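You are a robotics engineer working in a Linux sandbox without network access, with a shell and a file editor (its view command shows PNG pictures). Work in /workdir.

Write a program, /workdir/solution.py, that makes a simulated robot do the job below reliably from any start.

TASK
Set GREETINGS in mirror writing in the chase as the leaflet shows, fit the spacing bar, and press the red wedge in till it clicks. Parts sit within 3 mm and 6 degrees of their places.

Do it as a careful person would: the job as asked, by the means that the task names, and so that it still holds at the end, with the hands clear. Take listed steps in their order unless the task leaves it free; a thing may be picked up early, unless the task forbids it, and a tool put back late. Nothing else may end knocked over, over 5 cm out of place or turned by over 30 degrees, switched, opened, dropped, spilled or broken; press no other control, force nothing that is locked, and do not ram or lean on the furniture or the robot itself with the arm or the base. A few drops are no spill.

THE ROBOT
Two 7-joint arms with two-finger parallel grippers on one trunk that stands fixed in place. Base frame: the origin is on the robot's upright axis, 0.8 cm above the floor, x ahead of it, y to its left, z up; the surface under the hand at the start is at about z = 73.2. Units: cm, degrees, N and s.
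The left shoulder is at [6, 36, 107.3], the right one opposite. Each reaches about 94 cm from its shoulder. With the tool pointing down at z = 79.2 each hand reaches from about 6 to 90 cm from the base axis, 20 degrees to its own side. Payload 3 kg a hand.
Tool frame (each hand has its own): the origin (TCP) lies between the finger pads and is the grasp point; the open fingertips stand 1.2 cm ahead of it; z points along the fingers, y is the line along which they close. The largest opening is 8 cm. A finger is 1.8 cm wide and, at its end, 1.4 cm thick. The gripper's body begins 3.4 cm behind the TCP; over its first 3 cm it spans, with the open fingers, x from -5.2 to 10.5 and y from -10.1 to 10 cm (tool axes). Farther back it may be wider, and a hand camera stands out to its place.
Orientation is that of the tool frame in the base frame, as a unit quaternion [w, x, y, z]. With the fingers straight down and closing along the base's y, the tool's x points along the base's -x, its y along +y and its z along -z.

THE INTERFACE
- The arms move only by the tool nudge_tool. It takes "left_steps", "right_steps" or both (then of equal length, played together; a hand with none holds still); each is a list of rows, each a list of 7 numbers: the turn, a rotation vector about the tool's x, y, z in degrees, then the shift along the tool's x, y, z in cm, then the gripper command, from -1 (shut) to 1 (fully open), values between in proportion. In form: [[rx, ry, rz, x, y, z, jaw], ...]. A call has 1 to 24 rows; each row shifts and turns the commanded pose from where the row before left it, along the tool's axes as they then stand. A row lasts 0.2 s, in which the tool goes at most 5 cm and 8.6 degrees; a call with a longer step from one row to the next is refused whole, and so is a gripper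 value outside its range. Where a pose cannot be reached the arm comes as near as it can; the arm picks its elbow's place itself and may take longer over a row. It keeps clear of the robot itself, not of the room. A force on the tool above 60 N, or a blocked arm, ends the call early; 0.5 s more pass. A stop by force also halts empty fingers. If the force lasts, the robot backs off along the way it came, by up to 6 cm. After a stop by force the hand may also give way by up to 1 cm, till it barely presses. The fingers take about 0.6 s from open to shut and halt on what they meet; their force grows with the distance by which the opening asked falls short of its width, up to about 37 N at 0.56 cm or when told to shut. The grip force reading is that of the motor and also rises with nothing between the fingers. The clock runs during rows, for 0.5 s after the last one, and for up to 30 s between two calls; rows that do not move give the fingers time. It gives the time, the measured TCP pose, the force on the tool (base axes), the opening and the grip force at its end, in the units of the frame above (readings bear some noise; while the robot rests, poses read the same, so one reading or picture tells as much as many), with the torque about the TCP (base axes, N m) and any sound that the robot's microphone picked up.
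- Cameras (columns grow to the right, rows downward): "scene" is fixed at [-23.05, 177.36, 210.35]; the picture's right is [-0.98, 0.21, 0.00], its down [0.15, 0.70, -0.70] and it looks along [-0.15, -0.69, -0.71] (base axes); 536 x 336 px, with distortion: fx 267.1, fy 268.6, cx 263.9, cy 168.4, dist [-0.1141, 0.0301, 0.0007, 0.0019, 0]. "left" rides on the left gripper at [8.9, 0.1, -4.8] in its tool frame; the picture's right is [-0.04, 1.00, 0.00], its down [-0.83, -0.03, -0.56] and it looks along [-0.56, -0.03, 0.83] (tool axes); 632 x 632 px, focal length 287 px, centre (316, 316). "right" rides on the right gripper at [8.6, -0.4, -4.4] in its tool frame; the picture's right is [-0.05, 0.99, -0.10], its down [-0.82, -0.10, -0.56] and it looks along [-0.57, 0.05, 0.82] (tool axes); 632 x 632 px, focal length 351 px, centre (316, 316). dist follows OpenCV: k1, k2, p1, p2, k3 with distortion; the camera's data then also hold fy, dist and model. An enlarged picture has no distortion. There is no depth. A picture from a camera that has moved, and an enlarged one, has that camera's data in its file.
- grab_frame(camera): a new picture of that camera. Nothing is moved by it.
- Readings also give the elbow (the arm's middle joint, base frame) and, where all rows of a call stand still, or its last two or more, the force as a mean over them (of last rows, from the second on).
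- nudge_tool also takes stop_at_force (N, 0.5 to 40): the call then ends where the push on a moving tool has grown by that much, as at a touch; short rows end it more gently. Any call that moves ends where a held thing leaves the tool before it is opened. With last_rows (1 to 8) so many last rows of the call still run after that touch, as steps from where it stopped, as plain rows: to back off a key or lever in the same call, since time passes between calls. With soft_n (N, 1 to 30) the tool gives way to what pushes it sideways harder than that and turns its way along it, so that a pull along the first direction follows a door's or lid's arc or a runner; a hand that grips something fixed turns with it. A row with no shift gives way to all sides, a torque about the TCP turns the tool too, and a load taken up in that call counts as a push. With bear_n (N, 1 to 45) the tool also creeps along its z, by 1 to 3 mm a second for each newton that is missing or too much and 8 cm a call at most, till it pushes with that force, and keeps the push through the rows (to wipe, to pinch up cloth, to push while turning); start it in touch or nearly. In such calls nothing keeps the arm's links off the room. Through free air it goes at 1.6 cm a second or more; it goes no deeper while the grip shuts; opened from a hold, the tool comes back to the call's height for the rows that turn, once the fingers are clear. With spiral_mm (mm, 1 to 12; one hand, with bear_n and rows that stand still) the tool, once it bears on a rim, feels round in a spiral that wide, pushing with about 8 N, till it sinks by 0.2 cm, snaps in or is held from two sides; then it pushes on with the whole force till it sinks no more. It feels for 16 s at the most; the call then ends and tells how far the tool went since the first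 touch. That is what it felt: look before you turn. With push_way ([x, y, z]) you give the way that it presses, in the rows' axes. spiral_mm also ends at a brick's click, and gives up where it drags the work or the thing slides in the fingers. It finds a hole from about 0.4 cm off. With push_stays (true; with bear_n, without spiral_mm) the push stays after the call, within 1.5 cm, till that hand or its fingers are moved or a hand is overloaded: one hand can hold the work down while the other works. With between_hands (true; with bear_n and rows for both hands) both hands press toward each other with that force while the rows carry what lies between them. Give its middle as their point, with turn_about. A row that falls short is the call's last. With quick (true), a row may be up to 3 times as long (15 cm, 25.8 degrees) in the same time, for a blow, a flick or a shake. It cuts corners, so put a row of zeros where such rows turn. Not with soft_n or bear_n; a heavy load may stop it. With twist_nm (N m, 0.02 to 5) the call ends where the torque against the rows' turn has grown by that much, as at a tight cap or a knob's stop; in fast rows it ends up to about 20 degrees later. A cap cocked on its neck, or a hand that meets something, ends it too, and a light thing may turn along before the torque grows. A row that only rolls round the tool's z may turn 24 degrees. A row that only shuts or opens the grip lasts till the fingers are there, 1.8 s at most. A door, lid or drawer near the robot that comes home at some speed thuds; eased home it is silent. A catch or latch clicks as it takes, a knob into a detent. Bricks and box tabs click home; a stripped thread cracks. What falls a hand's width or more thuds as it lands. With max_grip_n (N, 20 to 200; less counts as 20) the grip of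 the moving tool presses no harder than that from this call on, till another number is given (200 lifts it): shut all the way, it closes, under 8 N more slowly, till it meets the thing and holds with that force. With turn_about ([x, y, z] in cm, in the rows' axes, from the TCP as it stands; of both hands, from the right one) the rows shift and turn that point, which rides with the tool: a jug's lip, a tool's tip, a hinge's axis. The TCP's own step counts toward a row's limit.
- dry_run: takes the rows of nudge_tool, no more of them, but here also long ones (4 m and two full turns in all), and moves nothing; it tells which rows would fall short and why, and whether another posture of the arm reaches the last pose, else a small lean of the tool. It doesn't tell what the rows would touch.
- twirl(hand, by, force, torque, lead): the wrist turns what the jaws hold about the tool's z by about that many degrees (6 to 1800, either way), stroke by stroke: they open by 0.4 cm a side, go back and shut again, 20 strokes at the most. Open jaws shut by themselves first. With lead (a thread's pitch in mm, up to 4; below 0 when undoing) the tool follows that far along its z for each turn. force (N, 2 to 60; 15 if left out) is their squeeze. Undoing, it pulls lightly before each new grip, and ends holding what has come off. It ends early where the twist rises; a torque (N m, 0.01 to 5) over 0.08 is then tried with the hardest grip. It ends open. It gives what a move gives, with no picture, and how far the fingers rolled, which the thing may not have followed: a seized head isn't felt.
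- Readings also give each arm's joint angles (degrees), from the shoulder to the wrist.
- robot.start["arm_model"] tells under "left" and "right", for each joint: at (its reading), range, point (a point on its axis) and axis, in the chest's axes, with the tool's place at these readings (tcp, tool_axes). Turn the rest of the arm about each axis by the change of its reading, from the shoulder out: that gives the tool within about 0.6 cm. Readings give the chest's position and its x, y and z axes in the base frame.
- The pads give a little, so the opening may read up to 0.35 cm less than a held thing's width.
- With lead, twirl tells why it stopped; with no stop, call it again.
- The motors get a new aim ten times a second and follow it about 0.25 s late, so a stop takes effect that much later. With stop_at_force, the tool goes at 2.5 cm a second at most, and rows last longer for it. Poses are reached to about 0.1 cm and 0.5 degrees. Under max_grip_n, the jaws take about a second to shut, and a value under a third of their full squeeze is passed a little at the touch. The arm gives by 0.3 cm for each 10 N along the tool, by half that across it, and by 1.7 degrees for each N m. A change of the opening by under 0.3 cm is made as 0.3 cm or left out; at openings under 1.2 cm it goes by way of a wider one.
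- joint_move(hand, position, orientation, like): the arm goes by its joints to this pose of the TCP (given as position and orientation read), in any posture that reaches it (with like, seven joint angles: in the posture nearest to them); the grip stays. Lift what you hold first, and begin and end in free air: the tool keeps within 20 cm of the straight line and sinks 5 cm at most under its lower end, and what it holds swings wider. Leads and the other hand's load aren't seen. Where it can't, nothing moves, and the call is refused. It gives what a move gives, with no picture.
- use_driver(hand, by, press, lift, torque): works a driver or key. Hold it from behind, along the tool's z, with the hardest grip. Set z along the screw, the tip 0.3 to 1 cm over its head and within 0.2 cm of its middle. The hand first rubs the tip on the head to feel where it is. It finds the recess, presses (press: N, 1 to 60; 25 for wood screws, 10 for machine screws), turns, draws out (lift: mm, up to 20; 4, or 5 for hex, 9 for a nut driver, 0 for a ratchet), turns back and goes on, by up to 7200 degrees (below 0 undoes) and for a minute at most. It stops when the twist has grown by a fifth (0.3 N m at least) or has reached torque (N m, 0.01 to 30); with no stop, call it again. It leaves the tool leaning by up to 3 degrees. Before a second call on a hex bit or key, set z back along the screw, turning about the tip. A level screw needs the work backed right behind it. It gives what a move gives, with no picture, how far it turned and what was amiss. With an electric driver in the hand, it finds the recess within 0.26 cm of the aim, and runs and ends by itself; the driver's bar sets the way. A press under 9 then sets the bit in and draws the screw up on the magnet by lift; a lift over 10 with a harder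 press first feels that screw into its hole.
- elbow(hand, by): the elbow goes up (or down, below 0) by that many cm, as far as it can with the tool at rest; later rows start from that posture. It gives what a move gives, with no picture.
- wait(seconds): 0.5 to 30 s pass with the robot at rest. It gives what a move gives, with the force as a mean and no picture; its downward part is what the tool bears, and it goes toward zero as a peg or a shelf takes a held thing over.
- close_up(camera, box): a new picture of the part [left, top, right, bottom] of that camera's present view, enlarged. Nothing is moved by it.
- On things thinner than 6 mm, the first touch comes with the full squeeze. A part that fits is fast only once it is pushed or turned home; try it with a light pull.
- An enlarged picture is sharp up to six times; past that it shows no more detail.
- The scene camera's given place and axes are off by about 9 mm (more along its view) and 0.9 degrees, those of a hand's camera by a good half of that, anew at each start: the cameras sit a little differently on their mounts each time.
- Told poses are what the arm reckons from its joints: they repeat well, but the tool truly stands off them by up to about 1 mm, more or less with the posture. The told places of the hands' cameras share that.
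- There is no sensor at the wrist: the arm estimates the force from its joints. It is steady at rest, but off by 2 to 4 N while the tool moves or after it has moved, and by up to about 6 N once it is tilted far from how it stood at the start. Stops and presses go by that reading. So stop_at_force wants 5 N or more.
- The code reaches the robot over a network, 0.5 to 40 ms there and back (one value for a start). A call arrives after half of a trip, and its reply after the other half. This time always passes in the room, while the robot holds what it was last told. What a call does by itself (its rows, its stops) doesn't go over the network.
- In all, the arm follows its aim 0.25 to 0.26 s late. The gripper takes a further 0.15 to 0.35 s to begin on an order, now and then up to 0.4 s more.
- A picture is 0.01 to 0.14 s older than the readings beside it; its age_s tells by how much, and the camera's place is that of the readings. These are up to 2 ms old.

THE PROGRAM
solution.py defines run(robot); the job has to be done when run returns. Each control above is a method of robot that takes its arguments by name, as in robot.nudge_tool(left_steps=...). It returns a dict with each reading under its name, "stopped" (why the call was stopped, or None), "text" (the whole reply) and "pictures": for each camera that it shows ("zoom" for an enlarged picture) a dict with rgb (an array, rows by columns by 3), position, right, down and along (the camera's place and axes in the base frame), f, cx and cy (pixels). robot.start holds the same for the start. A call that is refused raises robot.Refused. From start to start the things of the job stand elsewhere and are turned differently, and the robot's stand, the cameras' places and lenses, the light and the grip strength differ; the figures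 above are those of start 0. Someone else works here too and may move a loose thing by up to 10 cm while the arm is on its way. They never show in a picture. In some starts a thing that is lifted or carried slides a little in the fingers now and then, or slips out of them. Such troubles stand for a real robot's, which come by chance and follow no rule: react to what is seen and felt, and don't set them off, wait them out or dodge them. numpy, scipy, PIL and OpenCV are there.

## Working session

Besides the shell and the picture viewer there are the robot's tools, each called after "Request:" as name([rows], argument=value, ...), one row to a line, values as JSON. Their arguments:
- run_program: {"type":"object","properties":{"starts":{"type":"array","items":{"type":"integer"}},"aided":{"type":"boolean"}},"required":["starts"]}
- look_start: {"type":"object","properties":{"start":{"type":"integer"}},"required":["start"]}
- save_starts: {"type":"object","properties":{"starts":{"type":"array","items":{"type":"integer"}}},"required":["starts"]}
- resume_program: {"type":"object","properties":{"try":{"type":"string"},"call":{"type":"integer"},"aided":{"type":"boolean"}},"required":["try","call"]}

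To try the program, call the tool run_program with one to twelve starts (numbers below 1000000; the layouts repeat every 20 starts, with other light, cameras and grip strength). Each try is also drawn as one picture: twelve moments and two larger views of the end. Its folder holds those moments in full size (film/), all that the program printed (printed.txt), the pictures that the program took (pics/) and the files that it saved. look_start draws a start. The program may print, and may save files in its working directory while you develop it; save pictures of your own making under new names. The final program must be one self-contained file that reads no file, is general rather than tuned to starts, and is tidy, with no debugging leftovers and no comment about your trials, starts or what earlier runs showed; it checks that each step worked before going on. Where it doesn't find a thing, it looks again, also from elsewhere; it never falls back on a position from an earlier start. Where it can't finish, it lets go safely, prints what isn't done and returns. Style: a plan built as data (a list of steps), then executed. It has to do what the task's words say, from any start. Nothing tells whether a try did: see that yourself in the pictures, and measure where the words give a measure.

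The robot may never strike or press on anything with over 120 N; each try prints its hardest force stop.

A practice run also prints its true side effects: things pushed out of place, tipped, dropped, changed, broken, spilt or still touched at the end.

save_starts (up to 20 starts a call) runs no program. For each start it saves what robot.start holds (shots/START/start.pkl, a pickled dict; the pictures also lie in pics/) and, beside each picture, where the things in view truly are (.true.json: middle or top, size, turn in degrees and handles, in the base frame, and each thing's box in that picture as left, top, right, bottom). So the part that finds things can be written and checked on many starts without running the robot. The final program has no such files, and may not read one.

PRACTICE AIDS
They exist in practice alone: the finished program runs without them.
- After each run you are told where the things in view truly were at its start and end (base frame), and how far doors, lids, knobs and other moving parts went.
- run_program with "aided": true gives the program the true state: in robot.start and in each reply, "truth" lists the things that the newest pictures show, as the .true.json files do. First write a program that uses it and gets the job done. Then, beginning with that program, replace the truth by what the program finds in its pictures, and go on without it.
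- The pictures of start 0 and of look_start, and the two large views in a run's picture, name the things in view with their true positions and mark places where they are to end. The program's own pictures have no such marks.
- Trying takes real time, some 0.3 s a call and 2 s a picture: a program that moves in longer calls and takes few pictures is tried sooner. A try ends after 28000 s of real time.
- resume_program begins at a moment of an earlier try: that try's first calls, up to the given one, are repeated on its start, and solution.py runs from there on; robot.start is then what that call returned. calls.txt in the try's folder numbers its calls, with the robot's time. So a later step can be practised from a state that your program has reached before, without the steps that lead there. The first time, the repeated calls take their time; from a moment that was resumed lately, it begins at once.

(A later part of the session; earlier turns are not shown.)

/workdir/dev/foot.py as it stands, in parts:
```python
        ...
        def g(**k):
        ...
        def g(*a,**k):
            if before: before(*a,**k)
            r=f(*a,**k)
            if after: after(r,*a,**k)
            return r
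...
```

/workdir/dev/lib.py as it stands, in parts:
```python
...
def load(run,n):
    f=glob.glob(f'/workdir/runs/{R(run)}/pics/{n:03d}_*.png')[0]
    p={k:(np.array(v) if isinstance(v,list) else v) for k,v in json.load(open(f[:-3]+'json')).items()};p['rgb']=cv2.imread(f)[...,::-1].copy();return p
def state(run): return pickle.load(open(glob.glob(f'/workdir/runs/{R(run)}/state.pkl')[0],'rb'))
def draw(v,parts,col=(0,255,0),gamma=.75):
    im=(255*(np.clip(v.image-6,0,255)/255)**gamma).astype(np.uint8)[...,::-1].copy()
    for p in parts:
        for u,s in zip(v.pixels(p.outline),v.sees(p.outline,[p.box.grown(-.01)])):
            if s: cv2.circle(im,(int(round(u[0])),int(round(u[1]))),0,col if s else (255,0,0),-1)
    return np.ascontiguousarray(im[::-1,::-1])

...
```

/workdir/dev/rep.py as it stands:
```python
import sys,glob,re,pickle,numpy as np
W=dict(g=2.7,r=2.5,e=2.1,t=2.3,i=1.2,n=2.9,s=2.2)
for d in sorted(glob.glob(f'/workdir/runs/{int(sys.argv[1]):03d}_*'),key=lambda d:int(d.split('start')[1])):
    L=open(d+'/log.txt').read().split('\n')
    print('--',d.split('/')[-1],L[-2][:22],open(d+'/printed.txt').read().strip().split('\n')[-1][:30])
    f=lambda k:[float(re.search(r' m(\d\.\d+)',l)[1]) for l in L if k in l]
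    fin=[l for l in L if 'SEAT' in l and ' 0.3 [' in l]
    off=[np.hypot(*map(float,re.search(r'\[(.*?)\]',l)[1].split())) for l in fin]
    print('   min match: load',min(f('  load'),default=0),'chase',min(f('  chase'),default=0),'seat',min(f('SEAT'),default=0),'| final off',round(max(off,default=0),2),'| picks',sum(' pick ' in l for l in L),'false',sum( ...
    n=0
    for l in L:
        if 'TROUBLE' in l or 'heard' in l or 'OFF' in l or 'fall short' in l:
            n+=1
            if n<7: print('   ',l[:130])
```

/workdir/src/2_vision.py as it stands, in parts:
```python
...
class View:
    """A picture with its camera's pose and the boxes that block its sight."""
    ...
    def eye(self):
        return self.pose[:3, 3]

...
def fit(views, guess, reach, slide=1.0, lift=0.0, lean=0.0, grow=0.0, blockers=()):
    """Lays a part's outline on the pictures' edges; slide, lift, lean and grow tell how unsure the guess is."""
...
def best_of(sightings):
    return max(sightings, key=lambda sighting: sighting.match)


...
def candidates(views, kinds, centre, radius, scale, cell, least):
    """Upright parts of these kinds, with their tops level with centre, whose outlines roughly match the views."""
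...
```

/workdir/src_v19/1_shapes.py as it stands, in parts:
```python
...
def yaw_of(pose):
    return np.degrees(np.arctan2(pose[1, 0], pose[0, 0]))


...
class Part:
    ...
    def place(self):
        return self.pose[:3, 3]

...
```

Request:
run_program(starts=[80,81,82,83,84,85,86,87,88,89], aided=true)

```text
start 80: the program ran to its end; ended at 982 s after 668 calls; force stops 0; side effects: none; picture: runs/020_start80/film.png
truly, at the start (base frame, cm): type chase middle [67.6, -14.5, 74.1], turned -91.0 degrees; letter g block middle [72.4, 20.9, 74.8], turned 16.0 degrees; letter r block middle [66.1, 11.3, 74.8], turned 167.0 degrees; letter e block middle [70.4, 10.6, 74.8], turned -125.0 degrees; letter e block middle [67.9, 27.9, 74.8], turned 16.0 degrees; letter t block middle [67.2, 15.9, 74.8], turned 69.0 degrees; letter i block middle [78.9, 8.0, 74.8], turned 20.0 degrees; letter n block middle [75.3, 24.8, 74.8], turned 144.0 degrees; letter g block middle [80.5, 20.8, 74.8], turned 114.0 degrees; letter s block middle [72.5, 15.0, 74.8], turned -13.0 degrees; spacing bar middle [68.1, -43.7, 74.6], turned -12.0 degrees; red wedge middle [68.5, -38.1, 74.6], turned 109.0 degrees; letter o block middle [66.8, 22.6, 74.9], turned -102.0 degrees; furniture tray middle [68.7, -41.6, 73.6], turned -115.0 degrees; type tray middle [73.1, 18.6, 73.6], turned -102.0 degrees; type leaflet middle [96.1, -17.4, 86.5], turned -96.0 degrees
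truly, at the end (base frame, cm): type chase middle [67.6, -14.5, 74.1], turned -91.0 degrees; letter g block middle [66.5, -24.0, 75.1], turned -91.0 degrees; letter r block middle [66.6, -21.5, 75.1], turned -91.0 degrees; letter e block middle [66.6, -19.3, 75.1], turned -91.0 degrees; letter e block middle [66.7, -17.3, 75.1], turned -91.0 degrees; letter t block middle [66.7, -15.2, 75.1], turned -91.0 degrees; letter i block middle [66.7, -13.5, 75.1], turned 89.0 degrees; letter n block middle [66.8, -11.5, 75.1], turned -91.0 degrees; letter g block middle [66.8, -8.8, 75.1], turned -91.0 degrees; letter s block middle [66.9, -6.4, 75.1], turned -91.0 degrees; spacing bar middle [69.3, -13.5, 75.4], turned -92.0 degrees; red wedge middle [56.1, -4.1, 74.2], turned 90.0 degrees; furniture tray middle [68.7, -41.6, 73.6], turned -115.0 degrees; letter o block middle [66.8, 22.6, 74.9], turned -102.0 degrees; red t-shirt middle [64.3, -76.2, 77.2], its own corners (two of the hem, then the upper outer ends) [[63.3, -72.8, 73.8], [61.7, -75.0, 73.8], [65.3, -83.9, 73.8], [58.7, -65.7, 73.8]], the middle of its top edge [67.9, -71.4, 73.8], 20% lying open; shirt basket middle [63.9, -76.2, 75.9], turned -96.0 degrees
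While trying to set letter 1, G: the G slipped out of the fingers.
While trying to set letter 7, N: the N slipped out of the fingers.
While trying to put the red wedge in its gap: the wedge meets something on its way into the chase.
While trying to put the red wedge in its gap: the wedge meets something on its way into the chase.
While trying to put the red wedge in its gap: the wedge meets something on its way into the chase.
While trying to put the red wedge in its gap: the wedge meets something on its way into the chase.
While trying to put the red wedge in its gap: the wedge slipped out of the fingers.
While trying to put the red wedge in its gap: the wedge meets something on its way into the chase.
While trying to put the red wedge in its gap: the wedge meets something on its way into the chase.
While trying to put the red wedge in its gap: the wedge meets something on its way into the chase.
Not done: put the red wedge in its gap; press the wedge in till it clicks; put back any spare letter that was moved; check that every part sits in its place; take the hands clear.

start 81: the program ran to its end; ended at 587 s after 408 calls; force stops 0; side effects: none; picture: runs/020_start81/film.png
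truly, at the start (base frame, cm): type chase middle [73.9, -14.0, 74.3], turned -79.0 degrees; letter g block middle [70.0, 29.6, 75.0], turned 177.0 degrees; letter r block middle [74.4, 9.9, 75.0], turned -173.0 degrees; letter e block middle [70.5, 22.5, 75.0], turned -61.0 degrees; letter e block middle [75.7, 16.4, 75.0], turned -71.0 degrees; letter t block middle [62.7, 27.6, 75.0], turned -128.0 degrees; letter i block middle [71.0, -38.2, 74.9], turned 143.0 degrees; letter n block middle [81.5, 25.2, 75.0], turned -20.0 degrees; letter g block middle [67.8, 10.2, 75.0], turned 73.0 degrees; letter s block middle [66.7, 15.7, 75.0], turned -43.0 degrees; spacing bar middle [76.1, -43.2, 74.7], turned -175.0 degrees; red wedge middle [81.4, 12.0, 74.8], turned 167.0 degrees; letter o block middle [66.0, 21.1, 75.0], turned -73.0 degrees; type tray middle [73.8, 20.3, 73.9], turned -73.0 degrees; furniture tray middle [75.1, -41.6, 73.8], turned -80.0 degrees
truly, at the end (base frame, cm): type chase middle [73.9, -14.0, 74.3], turned -79.0 degrees; letter g block middle [72.1, -8.8, 75.3], turned -80.0 degrees; letter r block middle [74.3, -20.9, 75.3], turned -79.0 degrees; letter e block middle [73.6, -16.9, 75.3], turned -79.0 degrees; letter e block middle [73.9, -18.8, 75.3], turned -79.0 degrees; letter t block middle [73.2, -14.8, 75.3], turned -79.0 degrees; letter i block middle [72.9, -13.2, 75.3], turned 101.0 degrees; letter n block middle [72.5, -11.4, 75.3], turned -79.0 degrees; letter g block middle [74.7, -23.2, 75.3], turned -79.0 degrees; letter s block middle [71.7, -6.5, 75.3], turned -80.0 degrees; spacing bar middle [75.5, -13.7, 75.1], turned -80.0 degrees; red wedge middle [71.3, -4.6, 75.2], turned 101.0 degrees; furniture tray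 middle [75.1, -41.6, 73.8], turned -80.0 degrees; letter l block middle [78.2, 31.0, 75.0], turned -75.0 degrees; type tray middle [73.8, 20.3, 73.9], turned -73.0 degrees
Done: the type is set, the bar is in and the wedge has clicked.

start 82: the program ran to its end; ended at 179 s after 93 calls; force stops 0; side effects: none; picture: runs/020_start82/film.png
truly, at the start (base frame, cm): type chase middle [66.9, -17.9, 74.5], turned -112.0 degrees; letter g block middle [64.0, 5.0, 75.1], turned 148.0 degrees; letter r block middle [81.5, 11.2, 75.1], turned 87.0 degrees; letter e block middle [76.1, 15.0, 75.1], turned -159.0 degrees; letter e block middle [71.0, 21.2, 75.1], turned -60.0 degrees; letter t block middle [70.8, 4.2, 75.1], turned -54.0 degrees; letter i block middle [78.9, -1.1, 75.1], turned -119.0 degrees; letter n block middle [79.8, 19.4, 75.1], turned 142.0 degrees; letter g block middle [69.6, 10.5, 75.1], turned -19.0 degrees; letter s block middle [75.6, 7.2, 75.1], turned 15.0 degrees; spacing bar middle [64.6, -49.0, 75.0], turned 154.0 degrees; red wedge middle [65.1, -44.7, 75.0], turned 170.0 degrees; letter o block middle [70.6, 16.0, 75.2], turned -114.0 degrees; furniture tray middle [65.7, -47.2, 74.0], turned -116.0 degrees; type tray middle [75.6, 10.5, 74.0], turned -114.0 degrees; type leaflet middle [96.9, -26.3, 86.9], turned -102.0 degrees
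truly, at the end (base frame, cm): type chase middle [66.9, -17.9, 74.5], turned -112.0 degrees; letter g block middle [64.0, 5.0, 75.1], turned 148.0 degrees; letter r block middle [81.5, 11.2, 75.1], turned 87.0 degrees; letter e block middle [76.1, 15.0, 75.1], turned -159.0 degrees; letter e block middle [71.0, 21.2, 75.1], turned -60.0 degrees; letter t block middle [70.8, 4.2, 75.1], turned -54.0 degrees; letter i block middle [78.9, -1.1, 75.1], turned -119.0 degrees; letter n block middle [79.8, 19.4, 75.1], turned 142.0 degrees; letter g block middle [69.6, 10.5, 75.1], turned -19.0 degrees; letter s block middle [75.6, 7.2, 75.1], turned 15.0 degrees; spacing bar middle [64.6, -49.0, 75.0], turned 154.0 degrees; red wedge middle [65.1, -44.7, 75.0], turned 170.0 degrees; furniture tray middle [65.7, -47.2, 74.0], turned -116.0 degrees; red t-shirt middle [56.8, -79.7, 77.5], its own corners (two of the hem, then the upper outer ends) [[56.3, -76.1, 74.1], [54.4, -78.1, 74.1], [56.7, -87.4, 74.1], [52.8, -68.5, 74.1]], the middle of its top edge [61.1, -75.4, 74.1], 20% lying open; shirt basket middle [56.4, -79.6, 75.9], turned -104.0 degrees; letter o block middle [70.6, 16.0, 75.2], turned -114.0 degrees
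While trying to calibrate the hand cameras: too few views to calibrate the right camera.
While trying to calibrate the hand cameras: too few views to calibrate the right camera.
While trying to calibrate the hand cameras: too few views to calibrate the right camera.
Not done: calibrate the hand cameras; find all the parts; set letter 1, G; set letter 2, R; set letter 3, E; set letter 4, E; set letter 5, T; set letter 6, I; set letter 7, N; set letter 8, G; set letter 9, S; fit the spacing bar; put the red wedge in its gap; press the wedge in till it clicks; put back any spare letter that was moved; check that every part sits in its place; take the hands clear.

start 83: the program ran to its end; ended at 672 s after 461 calls; force stops 0; side effects: none; picture: runs/020_start83/film.png
truly, at the start (base frame, cm): type chase middle [75.0, -29.4, 74.9], turned -127.0 degrees; letter g block middle [85.0, 5.9, 75.6], turned -112.0 degrees; letter r block middle [79.9, 6.7, 75.6], turned 85.0 degrees; letter e block middle [73.1, -2.3, 75.6], turned -179.0 degrees; letter e block middle [75.6, 15.5, 75.6], turned -168.0 degrees; letter t block middle [72.0, 6.2, 75.6], turned -53.0 degrees; letter i block middle [80.4, -4.6, 75.6], turned 22.0 degrees; letter n block middle [67.5, 3.0, 75.6], turned 82.0 degrees; letter g block middle [83.2, 13.0, 75.6], turned -42.0 degrees; letter s block middle [75.7, 2.3, 75.6], turned -25.0 degrees; spacing bar middle [69.5, -57.9, 75.4], turned 1.0 degrees; red wedge middle [64.8, -53.1, 75.5], turned 11.0 degrees; letter o block middle [73.9, 11.2, 75.5], turned -122.0 degrees; furniture tray middle [69.1, -55.1, 74.4], turned -82.0 degrees; type tray middle [78.0, 5.4, 74.4], turned -122.0 degrees; letter a block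 middle [82.1, -0.5, 75.7], turned 61.0 degrees
truly, at the end (base frame, cm): type chase middle [75.0, -29.4, 74.9], turned -127.0 degrees; letter g block middle [77.8, -24.1, 76.0], turned -127.0 degrees; letter r block middle [69.9, -34.7, 76.0], turned -127.0 degrees; letter e block middle [71.2, -32.8, 76.0], turned -127.0 degrees; letter e block middle [72.5, -31.2, 76.0], turned -127.0 degrees; letter t block middle [73.8, -29.4, 76.0], turned -127.0 degrees; letter i block middle [74.9, -28.0, 76.0], turned 53.0 degrees; letter n block middle [76.1, -26.3, 76.0], turned -127.0 degrees; letter g block middle [68.3, -36.8, 76.0], turned -127.0 degrees; letter s block middle [79.3, -22.1, 76.0], turned -127.0 degrees; spacing bar middle [76.4, -30.3, 75.8], turned 53.0 degrees; red wedge middle [80.6, -20.4, 75.9], turned 54.0 degrees; furniture tray middle [69.1, -55.1, 74.4], turned -82.0 degrees
Done: the type is set, the bar is in and the wedge has clicked.

start 84: the program ran to its end; ended at 738 s after 472 calls; force stops 0; side effects: none; picture: runs/020_start84/film.png
truly, at the start (base frame, cm): type chase middle [78.0, -19.3, 74.7], turned -82.0 degrees; letter g block middle [62.2, 25.4, 75.4], turned -43.0 degrees; letter r block middle [70.0, 14.5, 75.4], turned 152.0 degrees; letter e block middle [58.3, 21.0, 75.4], turned -106.0 degrees; letter e block middle [63.1, 12.4, 75.4], turned 31.0 degrees; letter t block middle [66.7, 21.2, 75.4], turned -112.0 degrees; letter i block middle [79.3, 12.8, 75.4], turned 164.0 degrees; letter n block middle [73.4, 24.4, 75.4], turned -20.0 degrees; letter g block middle [65.3, 6.4, 75.4], turned -76.0 degrees; letter s block middle [70.6, 7.2, 75.4], turned -96.0 degrees;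 spacing bar middle [76.6, -45.5, 75.2], turned -171.0 degrees; red wedge middle [71.5, -38.7, 75.2], turned 85.0 degrees; letter l block middle [69.8, 28.1, 75.4], turned -63.0 degrees; letter o block middle [59.9, 15.5, 75.4], turned -61.0 degrees; type tray middle [67.8, 16.4, 74.2], turned -61.0 degrees; letter a block middle [75.8, 17.2, 75.3], turned 122.0 degrees
truly, at the end (base frame, cm): type chase middle [78.0, -19.3, 74.7], turned -82.0 degrees; letter g block middle [76.3, -13.6, 75.8], turned -82.0 degrees; letter r block middle [78.1, -26.8, 75.8], turned -82.0 degrees; letter e block middle [77.8, -24.5, 75.8], turned -82.0 degrees; letter e block middle [77.5, -22.4, 75.8], turned -82.0 degrees; letter t block middle [77.2, -20.2, 75.8], turned -82.0 degrees; letter i block middle [77.0, -18.4, 75.8], turned 98.0 degrees; letter n block middle [76.7, -16.4, 75.8], turned -82.0 degrees; letter g block middle [78.5, -29.4, 75.8], turned -82.0 degrees; letter s block middle [76.0, -11.1, 75.8], turned -82.0 degrees; spacing bar middle [79.8, -19.1, 75.6], turned -82.0 degrees; red wedge middle [75.7, -9.0, 75.6], turned 98.0 degrees; letter l block middle [69.8, 28.1, 75.4], turned -63.0 degrees; letter o block middle [59.9, 15.5, 75.4], turned -61.0 degrees; furniture tray middle [76.6, -43.4, 74.2], turned -89.0 degrees; type tray middle [67.8, 16.4, 74.2], turned -61.0 degrees
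Done: the type is set, the bar is in and the wedge has clicked.

start 85: the program ran to its end; ended at 660 s after 426 calls; force stops 0; side effects: none; picture: runs/020_start85/film.png
truly, at the start (base frame, cm): type chase middle [72.1, -14.6, 75.2], turned -80.0 degrees; letter g block middle [69.3, 13.5, 75.9], turned -150.0 degrees; letter r block middle [75.7, 14.1, 75.9], turned -56.0 degrees; letter e block middle [74.0, 25.0, 75.9], turned 140.0 degrees; letter e block middle [67.5, 24.5, 75.9], turned -151.0 degrees; letter t block middle [75.7, 19.5, 75.9], turned 116.0 degrees; letter i block middle [82.1, 8.5, 75.9], turned 90.0 degrees; letter n block middle [68.3, 6.6, 75.9], turned 36.0 degrees; letter g block middle [82.0, 18.7, 75.9], turned 42.0 degrees; letter s block middle [73.4, 9.0, 75.9], turned 62.0 degrees; spacing bar middle [78.1, -44.7, 75.7], turned 175.0 degrees; red wedge middle [76.8, -39.8, 75.7], turned -123.0 degrees; letter o block middle [68.7, 18.6, 75.9], turned -90.0 degrees; type tray middle [75.4, 15.9, 74.8], turned -90.0 degrees; furniture tray middle [78.2, -43.6, 74.7], turned -92.0 degrees; letter l block middle [82.0, 24.3, 75.9], turned -92.0 degrees
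truly, at the end (base frame, cm): type chase middle [72.1, -14.6, 75.2], turned -80.0 degrees; letter g block middle [72.9, -24.2, 76.3], turned -80.0 degrees; letter r block middle [72.5, -21.7, 76.3], turned -80.0 degrees; letter e block middle [71.7, -17.6, 76.3], turned -80.0 degrees; letter e block middle [72.1, -19.5, 76.3], turned -80.0 degrees; letter t block middle [71.3, -15.5, 76.3], turned -80.0 degrees; letter i block middle [71.0, -13.8, 76.3], turned 100.0 degrees; letter n block middle [70.7, -11.9, 76.3], turned -80.0 degrees; letter g block middle [70.2, -9.2, 76.3], turned -80.0 degrees; letter s block middle [69.8, -6.8, 76.3], turned -80.0 degrees; spacing bar middle [73.7, -14.3, 76.1], turned -80.0 degrees; red wedge middle [69.5, -4.9, 76.2], turned -80.0 degrees; furniture tray middle [78.2, -43.6, 74.7], turned -92.0 degrees; letter o block middle [68.7, 18.6, 75.9], turned -90.0 degrees
While trying to set letter 7, N: the N slipped out of the fingers.
Done: the type is set, the bar is in and the wedge has clicked.

start 86: the program ran to its end; ended at 646 s after 441 calls; force stops 0; side effects: none; picture: runs/020_start86/film.png
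truly, at the start (base frame, cm): type chase middle [69.6, -16.6, 74.1], turned -99.0 degrees; letter g block middle [71.7, 10.1, 74.8], turned -2.0 degrees; letter r block middle [77.4, 2.8, 74.8], turned 87.0 degrees; letter e block middle [72.6, 20.6, 74.8], turned -10.0 degrees; letter e block middle [79.1, 9.5, 74.8], turned 34.0 degrees; letter t block middle [76.7, 15.0, 74.8], turned 58.0 degrees; letter i block middle [83.1, 5.5, 74.8], turned -132.0 degrees; letter n block middle [77.2, 21.1, 74.8], turned 100.0 degrees; letter g block middle [83.4, 16.1, 74.8], turned -43.0 degrees; letter s block middle [72.4, 3.3, 74.8], turned -87.0 degrees; spacing bar middle [70.9, -45.0, 74.6], turned 162.0 degrees; red wedge middle [67.7, -36.8, 74.7], turned 101.0 degrees; furniture tray middle [70.9, -42.0, 73.6], turned -104.0 degrees; letter o block middle [71.4, 14.9, 74.9], turned -89.0 degrees; type tray middle [78.1, 12.3, 73.6], turned -89.0 degrees; type leaflet middle [99.7, -19.6, 86.5], turned -97.0 degrees
truly, at the end (base frame, cm): type chase middle [69.6, -16.6, 74.1], turned -99.0 degrees; letter g block middle [67.0, -26.3, 75.2], turned -99.0 degrees; letter r block middle [67.4, -23.7, 75.2], turned -99.0 degrees; letter e block middle [67.8, -21.4, 75.2], turned -99.0 degrees; letter e block middle [68.1, -19.3, 75.2], turned -99.0 degrees; letter t block middle [68.5, -17.1, 75.2], turned -99.0 degrees; letter i block middle [68.8, -15.4, 75.2], turned -99.0 degrees; letter n block middle [69.1, -13.3, 75.2], turned -99.0 degrees; letter g block middle [69.6, -10.5, 75.2], turned -99.0 degrees; letter s block middle [70.0, -8.1, 75.2], turned -100.0 degrees; spacing bar middle [71.3, -16.9, 75.0], turned 81.0 degrees; red wedge middle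 [70.3, -6.0, 75.1], turned 81.0 degrees; furniture tray middle [70.9, -42.0, 73.6], turned -104.0 degrees
Done: the type is set, the bar is in and the wedge has clicked.

start 87: the program ran to its end; ended at 554 s after 375 calls; force stops 0; side effects: none; picture: runs/020_start87/film.png
truly, at the start (base frame, cm): type chase middle [68.9, -19.8, 75.0], turned -104.0 degrees; letter g block middle [66.4, 20.2, 75.7], turned 68.0 degrees; letter r block middle [60.7, 6.3, 75.7], turned 145.0 degrees; letter e block middle [66.0, 11.7, 75.7], turned 128.0 degrees; letter e block middle [68.3, 8.5, 75.7], turned -43.0 degrees; letter t block middle [68.6, 3.2, 75.7], turned 39.0 degrees; letter i block middle [73.0, 4.2, 75.7], turned 114.0 degrees; letter n block middle [71.3, 14.9, 75.7], turned 32.0 degrees; letter g block middle [61.9, 1.2, 75.7], turned -77.0 degrees; letter s block middle [58.7, 18.2, 75.7], turned 23.0 degrees; spacing bar middle [67.1, -49.7, 75.5], turned 171.0 degrees; red wedge middle [63.2, -45.6, 75.6], turned 51.0 degrees; letter o block middle [60.4, 13.7, 75.7], turned -89.0 degrees; letter l block middle [73.5, 19.4, 75.8], turned -91.0 degrees; type tray middle [67.0, 11.0, 74.6], turned -89.0 degrees; letter a block middle [73.6, 8.4, 75.8], turned 94.0 degrees
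truly, at the end (base frame, cm): type chase middle [68.9, -19.8, 75.0], turned -104.0 degrees; letter g block middle [69.4, -14.4, 76.0], turned -104.0 degrees; letter r block middle [66.4, -26.2, 76.0], turned -104.0 degrees; letter e block middle [67.4, -22.3, 76.0], turned -104.0 degrees; letter e block middle [66.9, -24.1, 76.0], turned -104.0 degrees; letter t block middle [67.9, -20.3, 76.0], turned -104.0 degrees; letter i block middle [68.3, -18.7, 76.0], turned 76.0 degrees; letter n block middle [68.7, -16.9, 76.0], turned -104.0 degrees; letter g block middle [65.8, -28.5, 76.0], turned -104.0 degrees; letter s block middle [69.9, -12.2, 76.0], turned -104.0 degrees; spacing bar middle [70.4, -20.2, 75.9], turned -104.0 degrees; red wedge middle [70.4, -10.3, 75.9], turned 75.0 degrees; furniture tray middle [66.5, -47.7, 74.6], turned -111.0 degrees; letter o block middle [60.4, 13.7, 75.7], turned -89.0 degrees; letter l block middle [73.5, 19.4, 75.8], turned -91.0 degrees
Done: the type is set, the bar is in and the wedge has clicked.

start 88: the program ran to its end; ended at 456 s after 324 calls; force stops 0; side effects: none; picture: runs/020_start88/film.png
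truly, at the start (base frame, cm): type chase middle [75.1, 2.3, 73.9], turned -100.0 degrees; letter g block middle [61.8, 42.0, 74.6], turned 142.0 degrees; letter r block middle [64.9, 35.4, 74.6], turned -168.0 degrees; letter e block middle [65.5, 29.4, 74.6], turned 47.0 degrees; letter e block middle [56.1, 38.0, 74.6], turned 139.0 degrees; letter t block middle [59.8, 27.6, 74.6], turned -165.0 degrees; letter i block middle [74.1, 27.5, 74.6], turned -166.0 degrees; letter n block middle [68.2, 39.9, 74.6], turned 154.0 degrees; letter g block middle [64.4, 21.4, 74.6], turned -93.0 degrees; letter s block middle [69.2, 25.6, 74.6], turned -133.0 degrees; spacing bar middle [81.7, -30.0, 74.4], turned -168.0 degrees; red wedge middle [75.8, -24.5, 74.5], turned -180.0 degrees; furniture tray middle [81.9, -27.0, 73.5], turned -75.0 degrees; letter o block middle [58.0, 32.4, 74.6], turned -62.0 degrees; type tray middle [65.5, 33.0, 73.5], turned -62.0 degrees; letter l block middle [67.3, 44.2, 74.6], turned -64.0 degrees
truly, at the end (base frame, cm): type chase middle [75.1, 2.3, 73.9], turned -100.0 degrees; letter g block middle [75.2, 8.0, 74.9], turned -100.0 degrees; letter r block middle [73.0, -4.3, 74.9], turned -100.0 degrees; letter e block middle [73.3, -2.2, 74.9], turned -100.0 degrees; letter e block middle [73.7, -0.2, 74.9], turned -100.0 degrees; letter t block middle [74.1, 1.8, 74.9], turned -100.0 degrees; letter i block middle [74.3, 3.4, 74.9], turned 80.0 degrees; letter n block middle [74.7, 5.4, 74.9], turned -100.0 degrees; letter g block middle [72.5, -6.8, 74.9], turned -100.0 degrees; letter s block middle [75.6, 10.4, 74.9], turned -100.0 degrees; spacing bar middle [76.6, 2.0, 74.8], turned -100.0 degrees; red wedge middle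 [75.9, 12.2, 74.8], turned -100.0 degrees; letter o block middle [58.0, 32.4, 74.6], turned -62.0 degrees; letter l block middle [67.3, 44.2, 74.6], turned -64.0 degrees; type tray middle [65.5, 33.0, 73.5], turned -62.0 degrees; letter a block middle [73.0, 33.6, 74.6], turned 121.0 degrees
Done: the type is set, the bar is in and the wedge has clicked.

start 89: the program ran to its end; ended at 642 s after 441 calls; force stops 0; side effects: none; picture: runs/020_start89/film.png
truly, at the start (base frame, cm): type chase middle [76.2, -18.0, 75.0], turned -73.0 degrees; letter g block middle [82.0, 15.9, 75.7], turned -32.0 degrees; letter r block middle [69.0, 9.9, 75.7], turned -4.0 degrees; letter e block middle [74.0, 13.8, 75.7], turned 19.0 degrees; letter e block middle [68.2, 19.8, 75.7], turned 84.0 degrees; letter t block middle [76.2, 3.7, 75.7], turned 122.0 degrees; letter i block middle [82.8, 6.0, 75.7], turned -61.0 degrees; letter n block middle [68.8, 2.9, 75.7], turned -35.0 degrees; letter g block middle [74.2, 21.4, 75.7], turned -28.0 degrees; letter s block middle [74.1, 7.9, 75.7], turned 77.0 degrees; spacing bar middle [81.8, -47.0, 75.5], turned -153.0 degrees; red wedge middle [76.2, -44.2, 75.6], turned 127.0 degrees; letter o block middle [68.5, 14.8, 75.7], turned -84.0 degrees; letter l block middle [80.6, 22.2, 75.7], turned -86.0 degrees; type tray middle [75.2, 12.6, 74.5], turned -84.0 degrees; letter a block middle [81.9, 10.4, 75.6], turned 99.0 degrees
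truly, at the end (base frame, cm): type chase middle [76.2, -18.0, 75.0], turned -73.0 degrees; letter g block middle [73.5, -12.6, 76.1], turned -73.0 degrees; letter r block middle [77.4, -25.4, 76.1], turned -73.0 degrees; letter e block middle [76.7, -23.2, 76.1], turned -73.0 degrees; letter e block middle [76.1, -21.1, 76.1], turned -73.0 degrees; letter t block middle [75.5, -19.0, 76.1], turned -73.0 degrees; letter i block middle [75.0, -17.3, 76.1], turned -73.0 degrees; letter n block middle [74.4, -15.3, 76.1], turned -73.0 degrees; letter g block middle [78.1, -28.0, 76.1], turned -73.0 degrees; letter s block middle [72.8, -10.0, 76.1], turned -75.0 degrees; spacing bar middle [77.8, -17.5, 76.0], turned -74.0 degrees; red wedge middle [72.2, -8.1, 76.0], turned 107.0 degrees; furniture tray middle [80.5, -44.4, 74.5], turned -63.0 degrees; letter o block middle [68.5, 14.8, 75.7], turned -84.0 degrees
Done: the type is set, the bar is in and the wedge has clicked.
```

```bash
cd /workdir && python3 dev/rep.py 20; cat runs/020_start82/log.txt | cut -c1-200 | head -20; grep chase runs/020_start82/sight.txt; grep -n -A22 "fit the spacing" runs/020_start80/log.txt | cut -c1-190
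```

```text
-- 020_start80 982s #668 cpu 191.6284 Not done: put the red wedge in
   min match: load 0.88 chase 0.84 seat 0.68 | final off 0 | picks 24 false 1
    154s #85 TROUBLE the G slipped out of the fingers
    414s #266 TROUBLE the N slipped out of the fingers
    631s #411 TROUBLE the wedge meets something on its way into the chase
    676s #448 TROUBLE the wedge meets something on its way into the chase
    720s #485 TROUBLE the wedge meets something on its way into the chase
    762s #520 TROUBLE the wedge meets something on its way into the chase
-- 020_start81 587s #408 cpu 62.03706 Done: the type is set, the bar
   min match: load 0.9 chase 0.88 seat 0.8 | final off 0.13 | picks 16 false 0
    570s #401   text: heard: snap [-9.7, 6.8, 18.8] [-0.1, -1.4, -0.3]
-- 020_start82 179s #93 cpu 33.048914 Not done: calibrate the hand c
   min match: load 0 chase 0 seat 0 | final off 0 | picks 0 false 0
    64s #33 TROUBLE too few views to calibrate the right camera
    119s #62 TROUBLE too few views to calibrate the right camera
    174s #91 TROUBLE too few views to calibrate the right camera
-- 020_start83 672s #461 cpu 67.15403 Done: the type is set, the bar
   min match: load 0.88 chase 0.91 seat 0.79 | final off 0.1 | picks 19 false 1
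    657s #453   text: heard: snap [-0.7, -0.1, -0.4] [-18.7, -5.0, 41.4]
-- 020_start84 738s #472 cpu 121.4602 Done: the type is set, the bar
   min match: load 0.86 chase 0.91 seat 0.8 | final off 0.12 | picks 19 false 1
    723s #464   text: heard: snap [-0.1, 0.5, -0.1] [-10.6, -1.0, 17.3]
-- 020_start85 660s #426 cpu 109.3884 Done: the type is set, the bar
   min match: load 0.85 chase 0.9 seat 0.78 | final off 0.09 | picks 17 false 0
    440s #286 TROUBLE the N slipped out of the fingers
    645s #418   text: heard: snap [0.0, 0.7, 0.1] [-3.8, -2.2, 16.3]
-- 020_start86 646s #441 cpu 72.73449 Done: the type is set, the bar
   min match: load 0.87 chase 0.91 seat 0.75 | final off 0.09 | picks 18 false 0
    631s #433   text: heard: snap [-0.9, 2.4, 1.4] [-9.8, -6.0, 32.3]
-- 020_start87 554s #375 cpu 71.49483 Done: the type is set, the bar
   min match: load 0.88 chase 0.92 seat 0.83 | final off 0.11 | picks 14 false 0
    538s #367   text: heard: snap [1.6, -0.1, 1.1] [-8.7, -4.4, 21.9]
-- 020_start88 456s #324 cpu 57.63622 Done: the type is set, the bar
   min match: load 0.88 chase 0.86 seat 0.79 | final off 0.09 | picks 12 false 0
    442s #318   text: heard: snap [-2.6, 2.1, 10.4] [3.7, 0.7, 0.5]
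-- 020_start89 642s #441 cpu 72.45646 Done: the type is set, the bar
   min match: load 0.86 chase 0.96 seat 0.75 | final off 0.11 | picks 19 false 1
    629s #435   text: heard: snap [-1.0, 0.3, 1.8] [-4.9, -3.8, 13.6]
0s #0 == find the chase and the leaflet
4s #4 == calibrate the hand cameras
41s #20 adjust [5, 5, 5, 5, 5, 5, 5, 5] [-0.49  0.17  0.05] [-0.19  0.33  0.43] miss 0.0097 scale 0.952 truth err [ 0.07 -0.09  0.01] -0.2 tilt 0
64s #33 TROUBLE too few views to calibrate the right camera
65s #34 == calibrate the hand cameras
96s #49 adjust [5, 4, 5, 5, 5, 5, 5, 5] [-0.51  0.24  0.11] [ 0.01  0.52 -0.04] miss 0.0103 scale 0.9504 truth err [ 0.06 -0.02 -0.02] 0.5 tilt 0
119s #62 TROUBLE too few views to calibrate the right camera
120s #63 == calibrate the hand cameras
150s #78 adjust [4, 5, 5, 4, 5, 5, 5, 5] [-0.48  0.16  0.09] [-0.23  0.45 -0.03] miss 0.0104 scale 0.9513 truth err [0.06 0.06 0.05] -0.3 tilt 0
174s #91 TROUBLE too few views to calibrate the right camera
179s #93 cpu 33.048914216
3 chase 0.90 0.51 1.00 29 0.987 truth err [0.15 1.01 0.11] -0.3 tilt 0
23 chase 0.62 0.53 1.00 29 1.004 truth err [0.55 1.14 0.1 ] -0.8 tilt 0
27 chase 0.81 0.47 1.00 22 0.978 truth err [0.15 0.92 0.12] -0.6 tilt 0
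29 chase 0.95 0.49 1.00 19 0.932 truth err [0.03 0.4  0.16] -0.9 tilt 0
31 chase 0.82 0.48 0.96 23 0.943 truth err [0.28 1.5  0.15] -0.7 tilt 0
52 chase 0.61 0.53 1.00 29 1.003 truth err [0.54 1.11 0.1 ] -0.8 tilt 0
56 chase 0.82 0.47 1.00 22 0.979 truth err [0.17 0.93 0.12] -0.6 tilt 0
58 chase 0.95 0.48 1.00 19 0.933 truth err [0.03 0.39 0.16] -0.9 tilt 0
60 chase 0.82 0.48 0.97 23 0.940 truth err [0.24 1.48 0.15] -0.8 tilt 0
81 chase 0.61 0.52 1.00 29 1.004 truth err [0.62 1.12 0.1 ] -0.8 tilt 0
85 chase 0.81 0.47 1.00 22 0.979 truth err [0.18 0.91 0.12] -0.6 tilt 0
87 chase 0.95 0.48 1.00 19 0.932 truth err [0.05 0.4  0.16] -0.9 tilt 0
89 chase 0.81 0.48 0.97 23 0.940 truth err [0.24 1.46 0.15] -0.7 tilt 0
117:575s #365 == fit the spacing bar
118-585s #369    barfit 1 m0.92 v1.00 truth err [-0.08  0.05 -0.16] 179.8 tilt 0
119-585s #369   scan 13 bw bar truth err [-0.08  0.05 -0.16] 179.8 tilt 0
120-593s #375  pick bar right final q-0 tilt-0 lie0>0 cost 0.4 True [ 68.02 -43.65  75.39] w 1.64
121-596s #377   chase m0.99 v0.46 [ 67.6  -14.52  74.84] -90.97 0.00
122-596s #378   load m0.98 [0.24 0.   0.48] 0.2 truth err [-0.03 -0.17 -0.11] 0.3 tilt 0
123-602s #383   STOPPED stopped in row 6 (right hand): the force on the tool changed by as muc [2.8, 0.6, 1.5] [0.5, 2.4, 1.6]
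124-606s #386   chase m0.92 v0.59 [ 67.62 -14.51  74.87] -91.05 0.00
125-606s #387    barfit 1 m0.68 v0.83 truth err [-0.07 -1.49 -0.53] -0.2 tilt 3
126-606s #387    barfit 1 m0.68 v0.83 truth err [-0.07 -1.49 -0.53] -0.2 tilt 3
127-606s #387  SEAT bar 0.45 [ 0.45 -0.  ] -0.1 m0.68 v0.83 c0.59 
128-606s #387 == put the red wedge in its gap
129-610s #390   scan 7 w wedge truth err [-0.02  0.07 -0.04] 0.3 tilt 0
130-617s #396  pick wedge right final q-0 tilt-0 lie0>0 cost 0.3 True [ 68.48 -38.03  75.56] w 2.96
131-620s #398   chase m0.87 v0.47 [ 67.61 -14.45  74.81] -90.98 0.00
132-620s #399   load m1.00 [0.33 0.05 0.48] 0.1 truth err [-0.08  0.05 -0.13] -179.6 tilt 0
133-625s #403   STOPPED stopped in row 6 (right hand): the force on the tool changed by as muc [2.3, -0.6, 1.3] [1.1, -2.3, 4.0]
134-626s #405   chase m0.84 v0.46 [ 67.64 -14.48  74.84] -91.01 0.00
135-626s #406   load m0.99 [ 0.34 -0.    0.43] 0.3 truth err [ 0.02  0.02 -0.07] -179.9 tilt 0
136-630s #410   STOPPED stopped in row 6 (right hand): the force on the tool changed by as muc [2.2, -0.7, 1.4] [0.7, -2.5, 3.5]
137-631s #411 TROUBLE the wedge meets something on its way into the chase
138-635s #414   load m1.00 [0.32 0.01 0.46] 0.3 truth err [-0.06  0.06 -0.09] -180.0 tilt 0
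139-639s #417   STOPPED stopped in row 6 (right hand): the force on the tool changed by as muc [3.2, -0.3, 1.0] [1.0, -3.0, 0.2]
```

```bash
cd /workdir && ls runs/020_start82/pics | grep png | head -20 | tr '\n' ' '; cat > /tmp/t.py <<'E'
exec(open('dev/lib.py').read())
S=state('20_start82')
ims=[]
for n in range(9,15):
    v=View(load('20_start82',n),np.eye(4))
    c=np.array([66.9,-17.9,73.7+1.8])
    rough=candidates([v],('chase',),c,18,1.0,.5,.36)
    print(n,[(round(s,2),g.place[:2],round(yaw_of(g.pose))) for s,g in rough[:6]])
    ss=[fit([v],g,1.0,lean=1.,grow=.1) for s,g in rough[:6]]
    print('   ',[(round(s.match,2),round(s.visible,2),round(s.contrast,2),round(s.part.scale,3)) for s in ss])
    ims.append(cv2.resize(draw(v,[best_of(ss).part] if ss else []),(500,500),interpolation=cv2.INTER_AREA))
cv2.imwrite('out/a.png',np.vstack([np.hstack(ims[:3]),np.hstack(ims[3:])]))
E
python3 /tmp/t.py
```

```text
000_left.png 000_right.png 000_scene.png 003_right.png 004_left.png 008_zoom.png 012_zoom.png 015_zoom.png 017_zoom.png 020_zoom.png 022_zoom.png 025_zoom.png 029_right.png 032_zoom.png 034_zoom.png 037_zoom.png 039_zoom.png 042_zoom.png 046_zoom.png 050_zoom.png Traceback (most recent call last):
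  File "/tmp/t.py", line 5, in <module>
    v=View(load('20_start82',n),np.eye(4))
           ~~~~^^^^^^^^^^^^^^^^
  File "<string>", line 6, in load
IndexError: list index out of range
```

View /workdir/out/a.png

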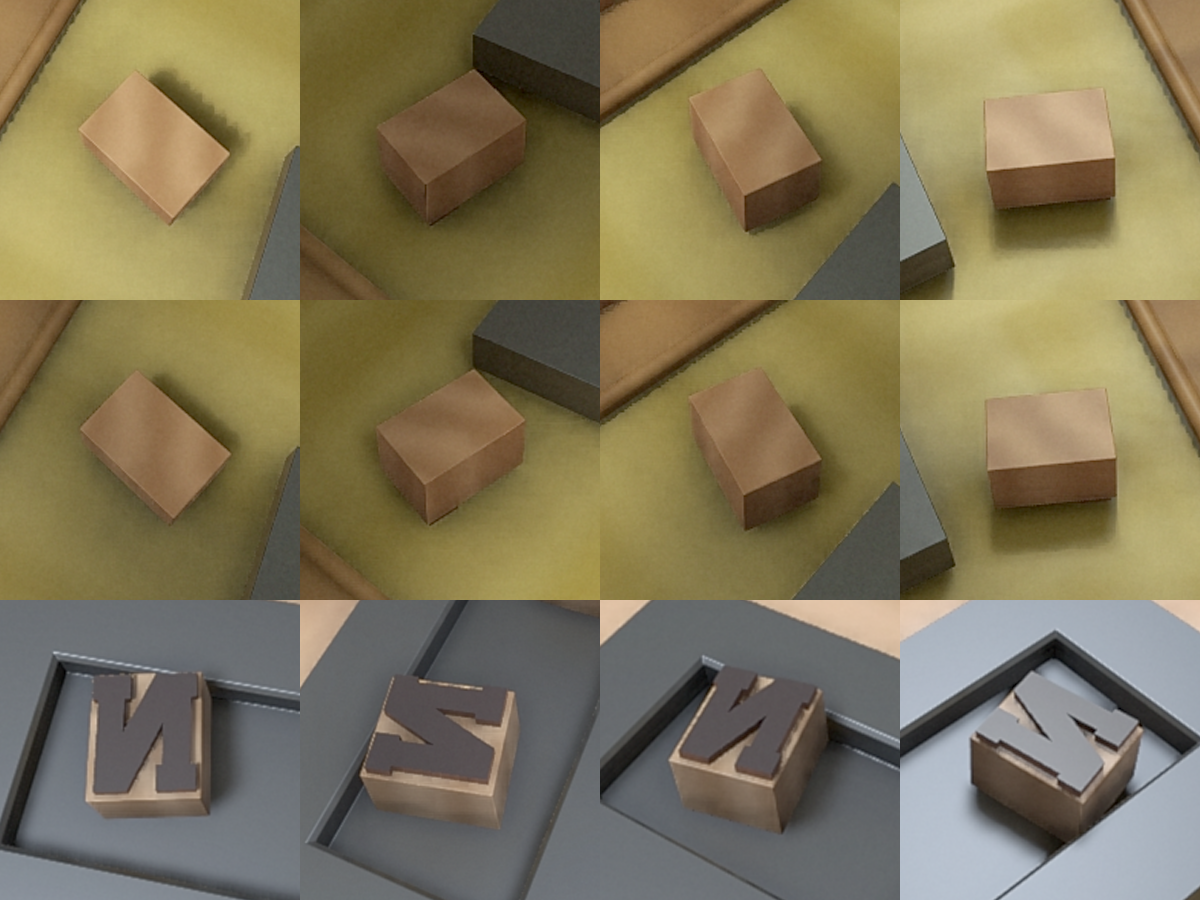

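```bash
cd /workdir && sed -i 's/range(9,15)/(29,32,34,37,39,42)/; s/(round(s,2),g.place/(round(float(s),2),g.place/; s/\[(round(s.match,2),round(s.visible,2),round(s.contrast,2),round(s.part.scale,3)) for s in ss\]/np.array([(s.match,s.visible,s.contrast,s.part.scale) for s in ss]).round(2).tolist()/' /tmp/t.py && python3 /tmp/t.py
```

```text
29 [(0.83, array([ 67.4, -16.4]), -114), (0.57, array([ 68.4, -13.9]), -114)]
    [[0.63, 1.0, 0.52, 1.0], [0.74, 1.0, 0.51, 0.94]]
32 [(0.79, array([ 67.9, -16.9]), -114)]
    [[0.5, 1.0, 0.46, 1.0]]
34 [(0.84, array([ 66.9, -17.4]), -114)]
    [[0.81, 1.0, 0.47, 0.98]]
37 [(0.79, array([ 67.4, -16.9]), -114)]
    [[0.95, 1.0, 0.49, 0.93]]
39 [(0.74, array([ 66.9, -17.4]), -114)]
    [[0.82, 0.96, 0.48, 0.94]]
42 [(0.8, array([ 66.9, -17.4]), -114)]
    [[0.55, 0.97, 0.41, 1.0]]
```

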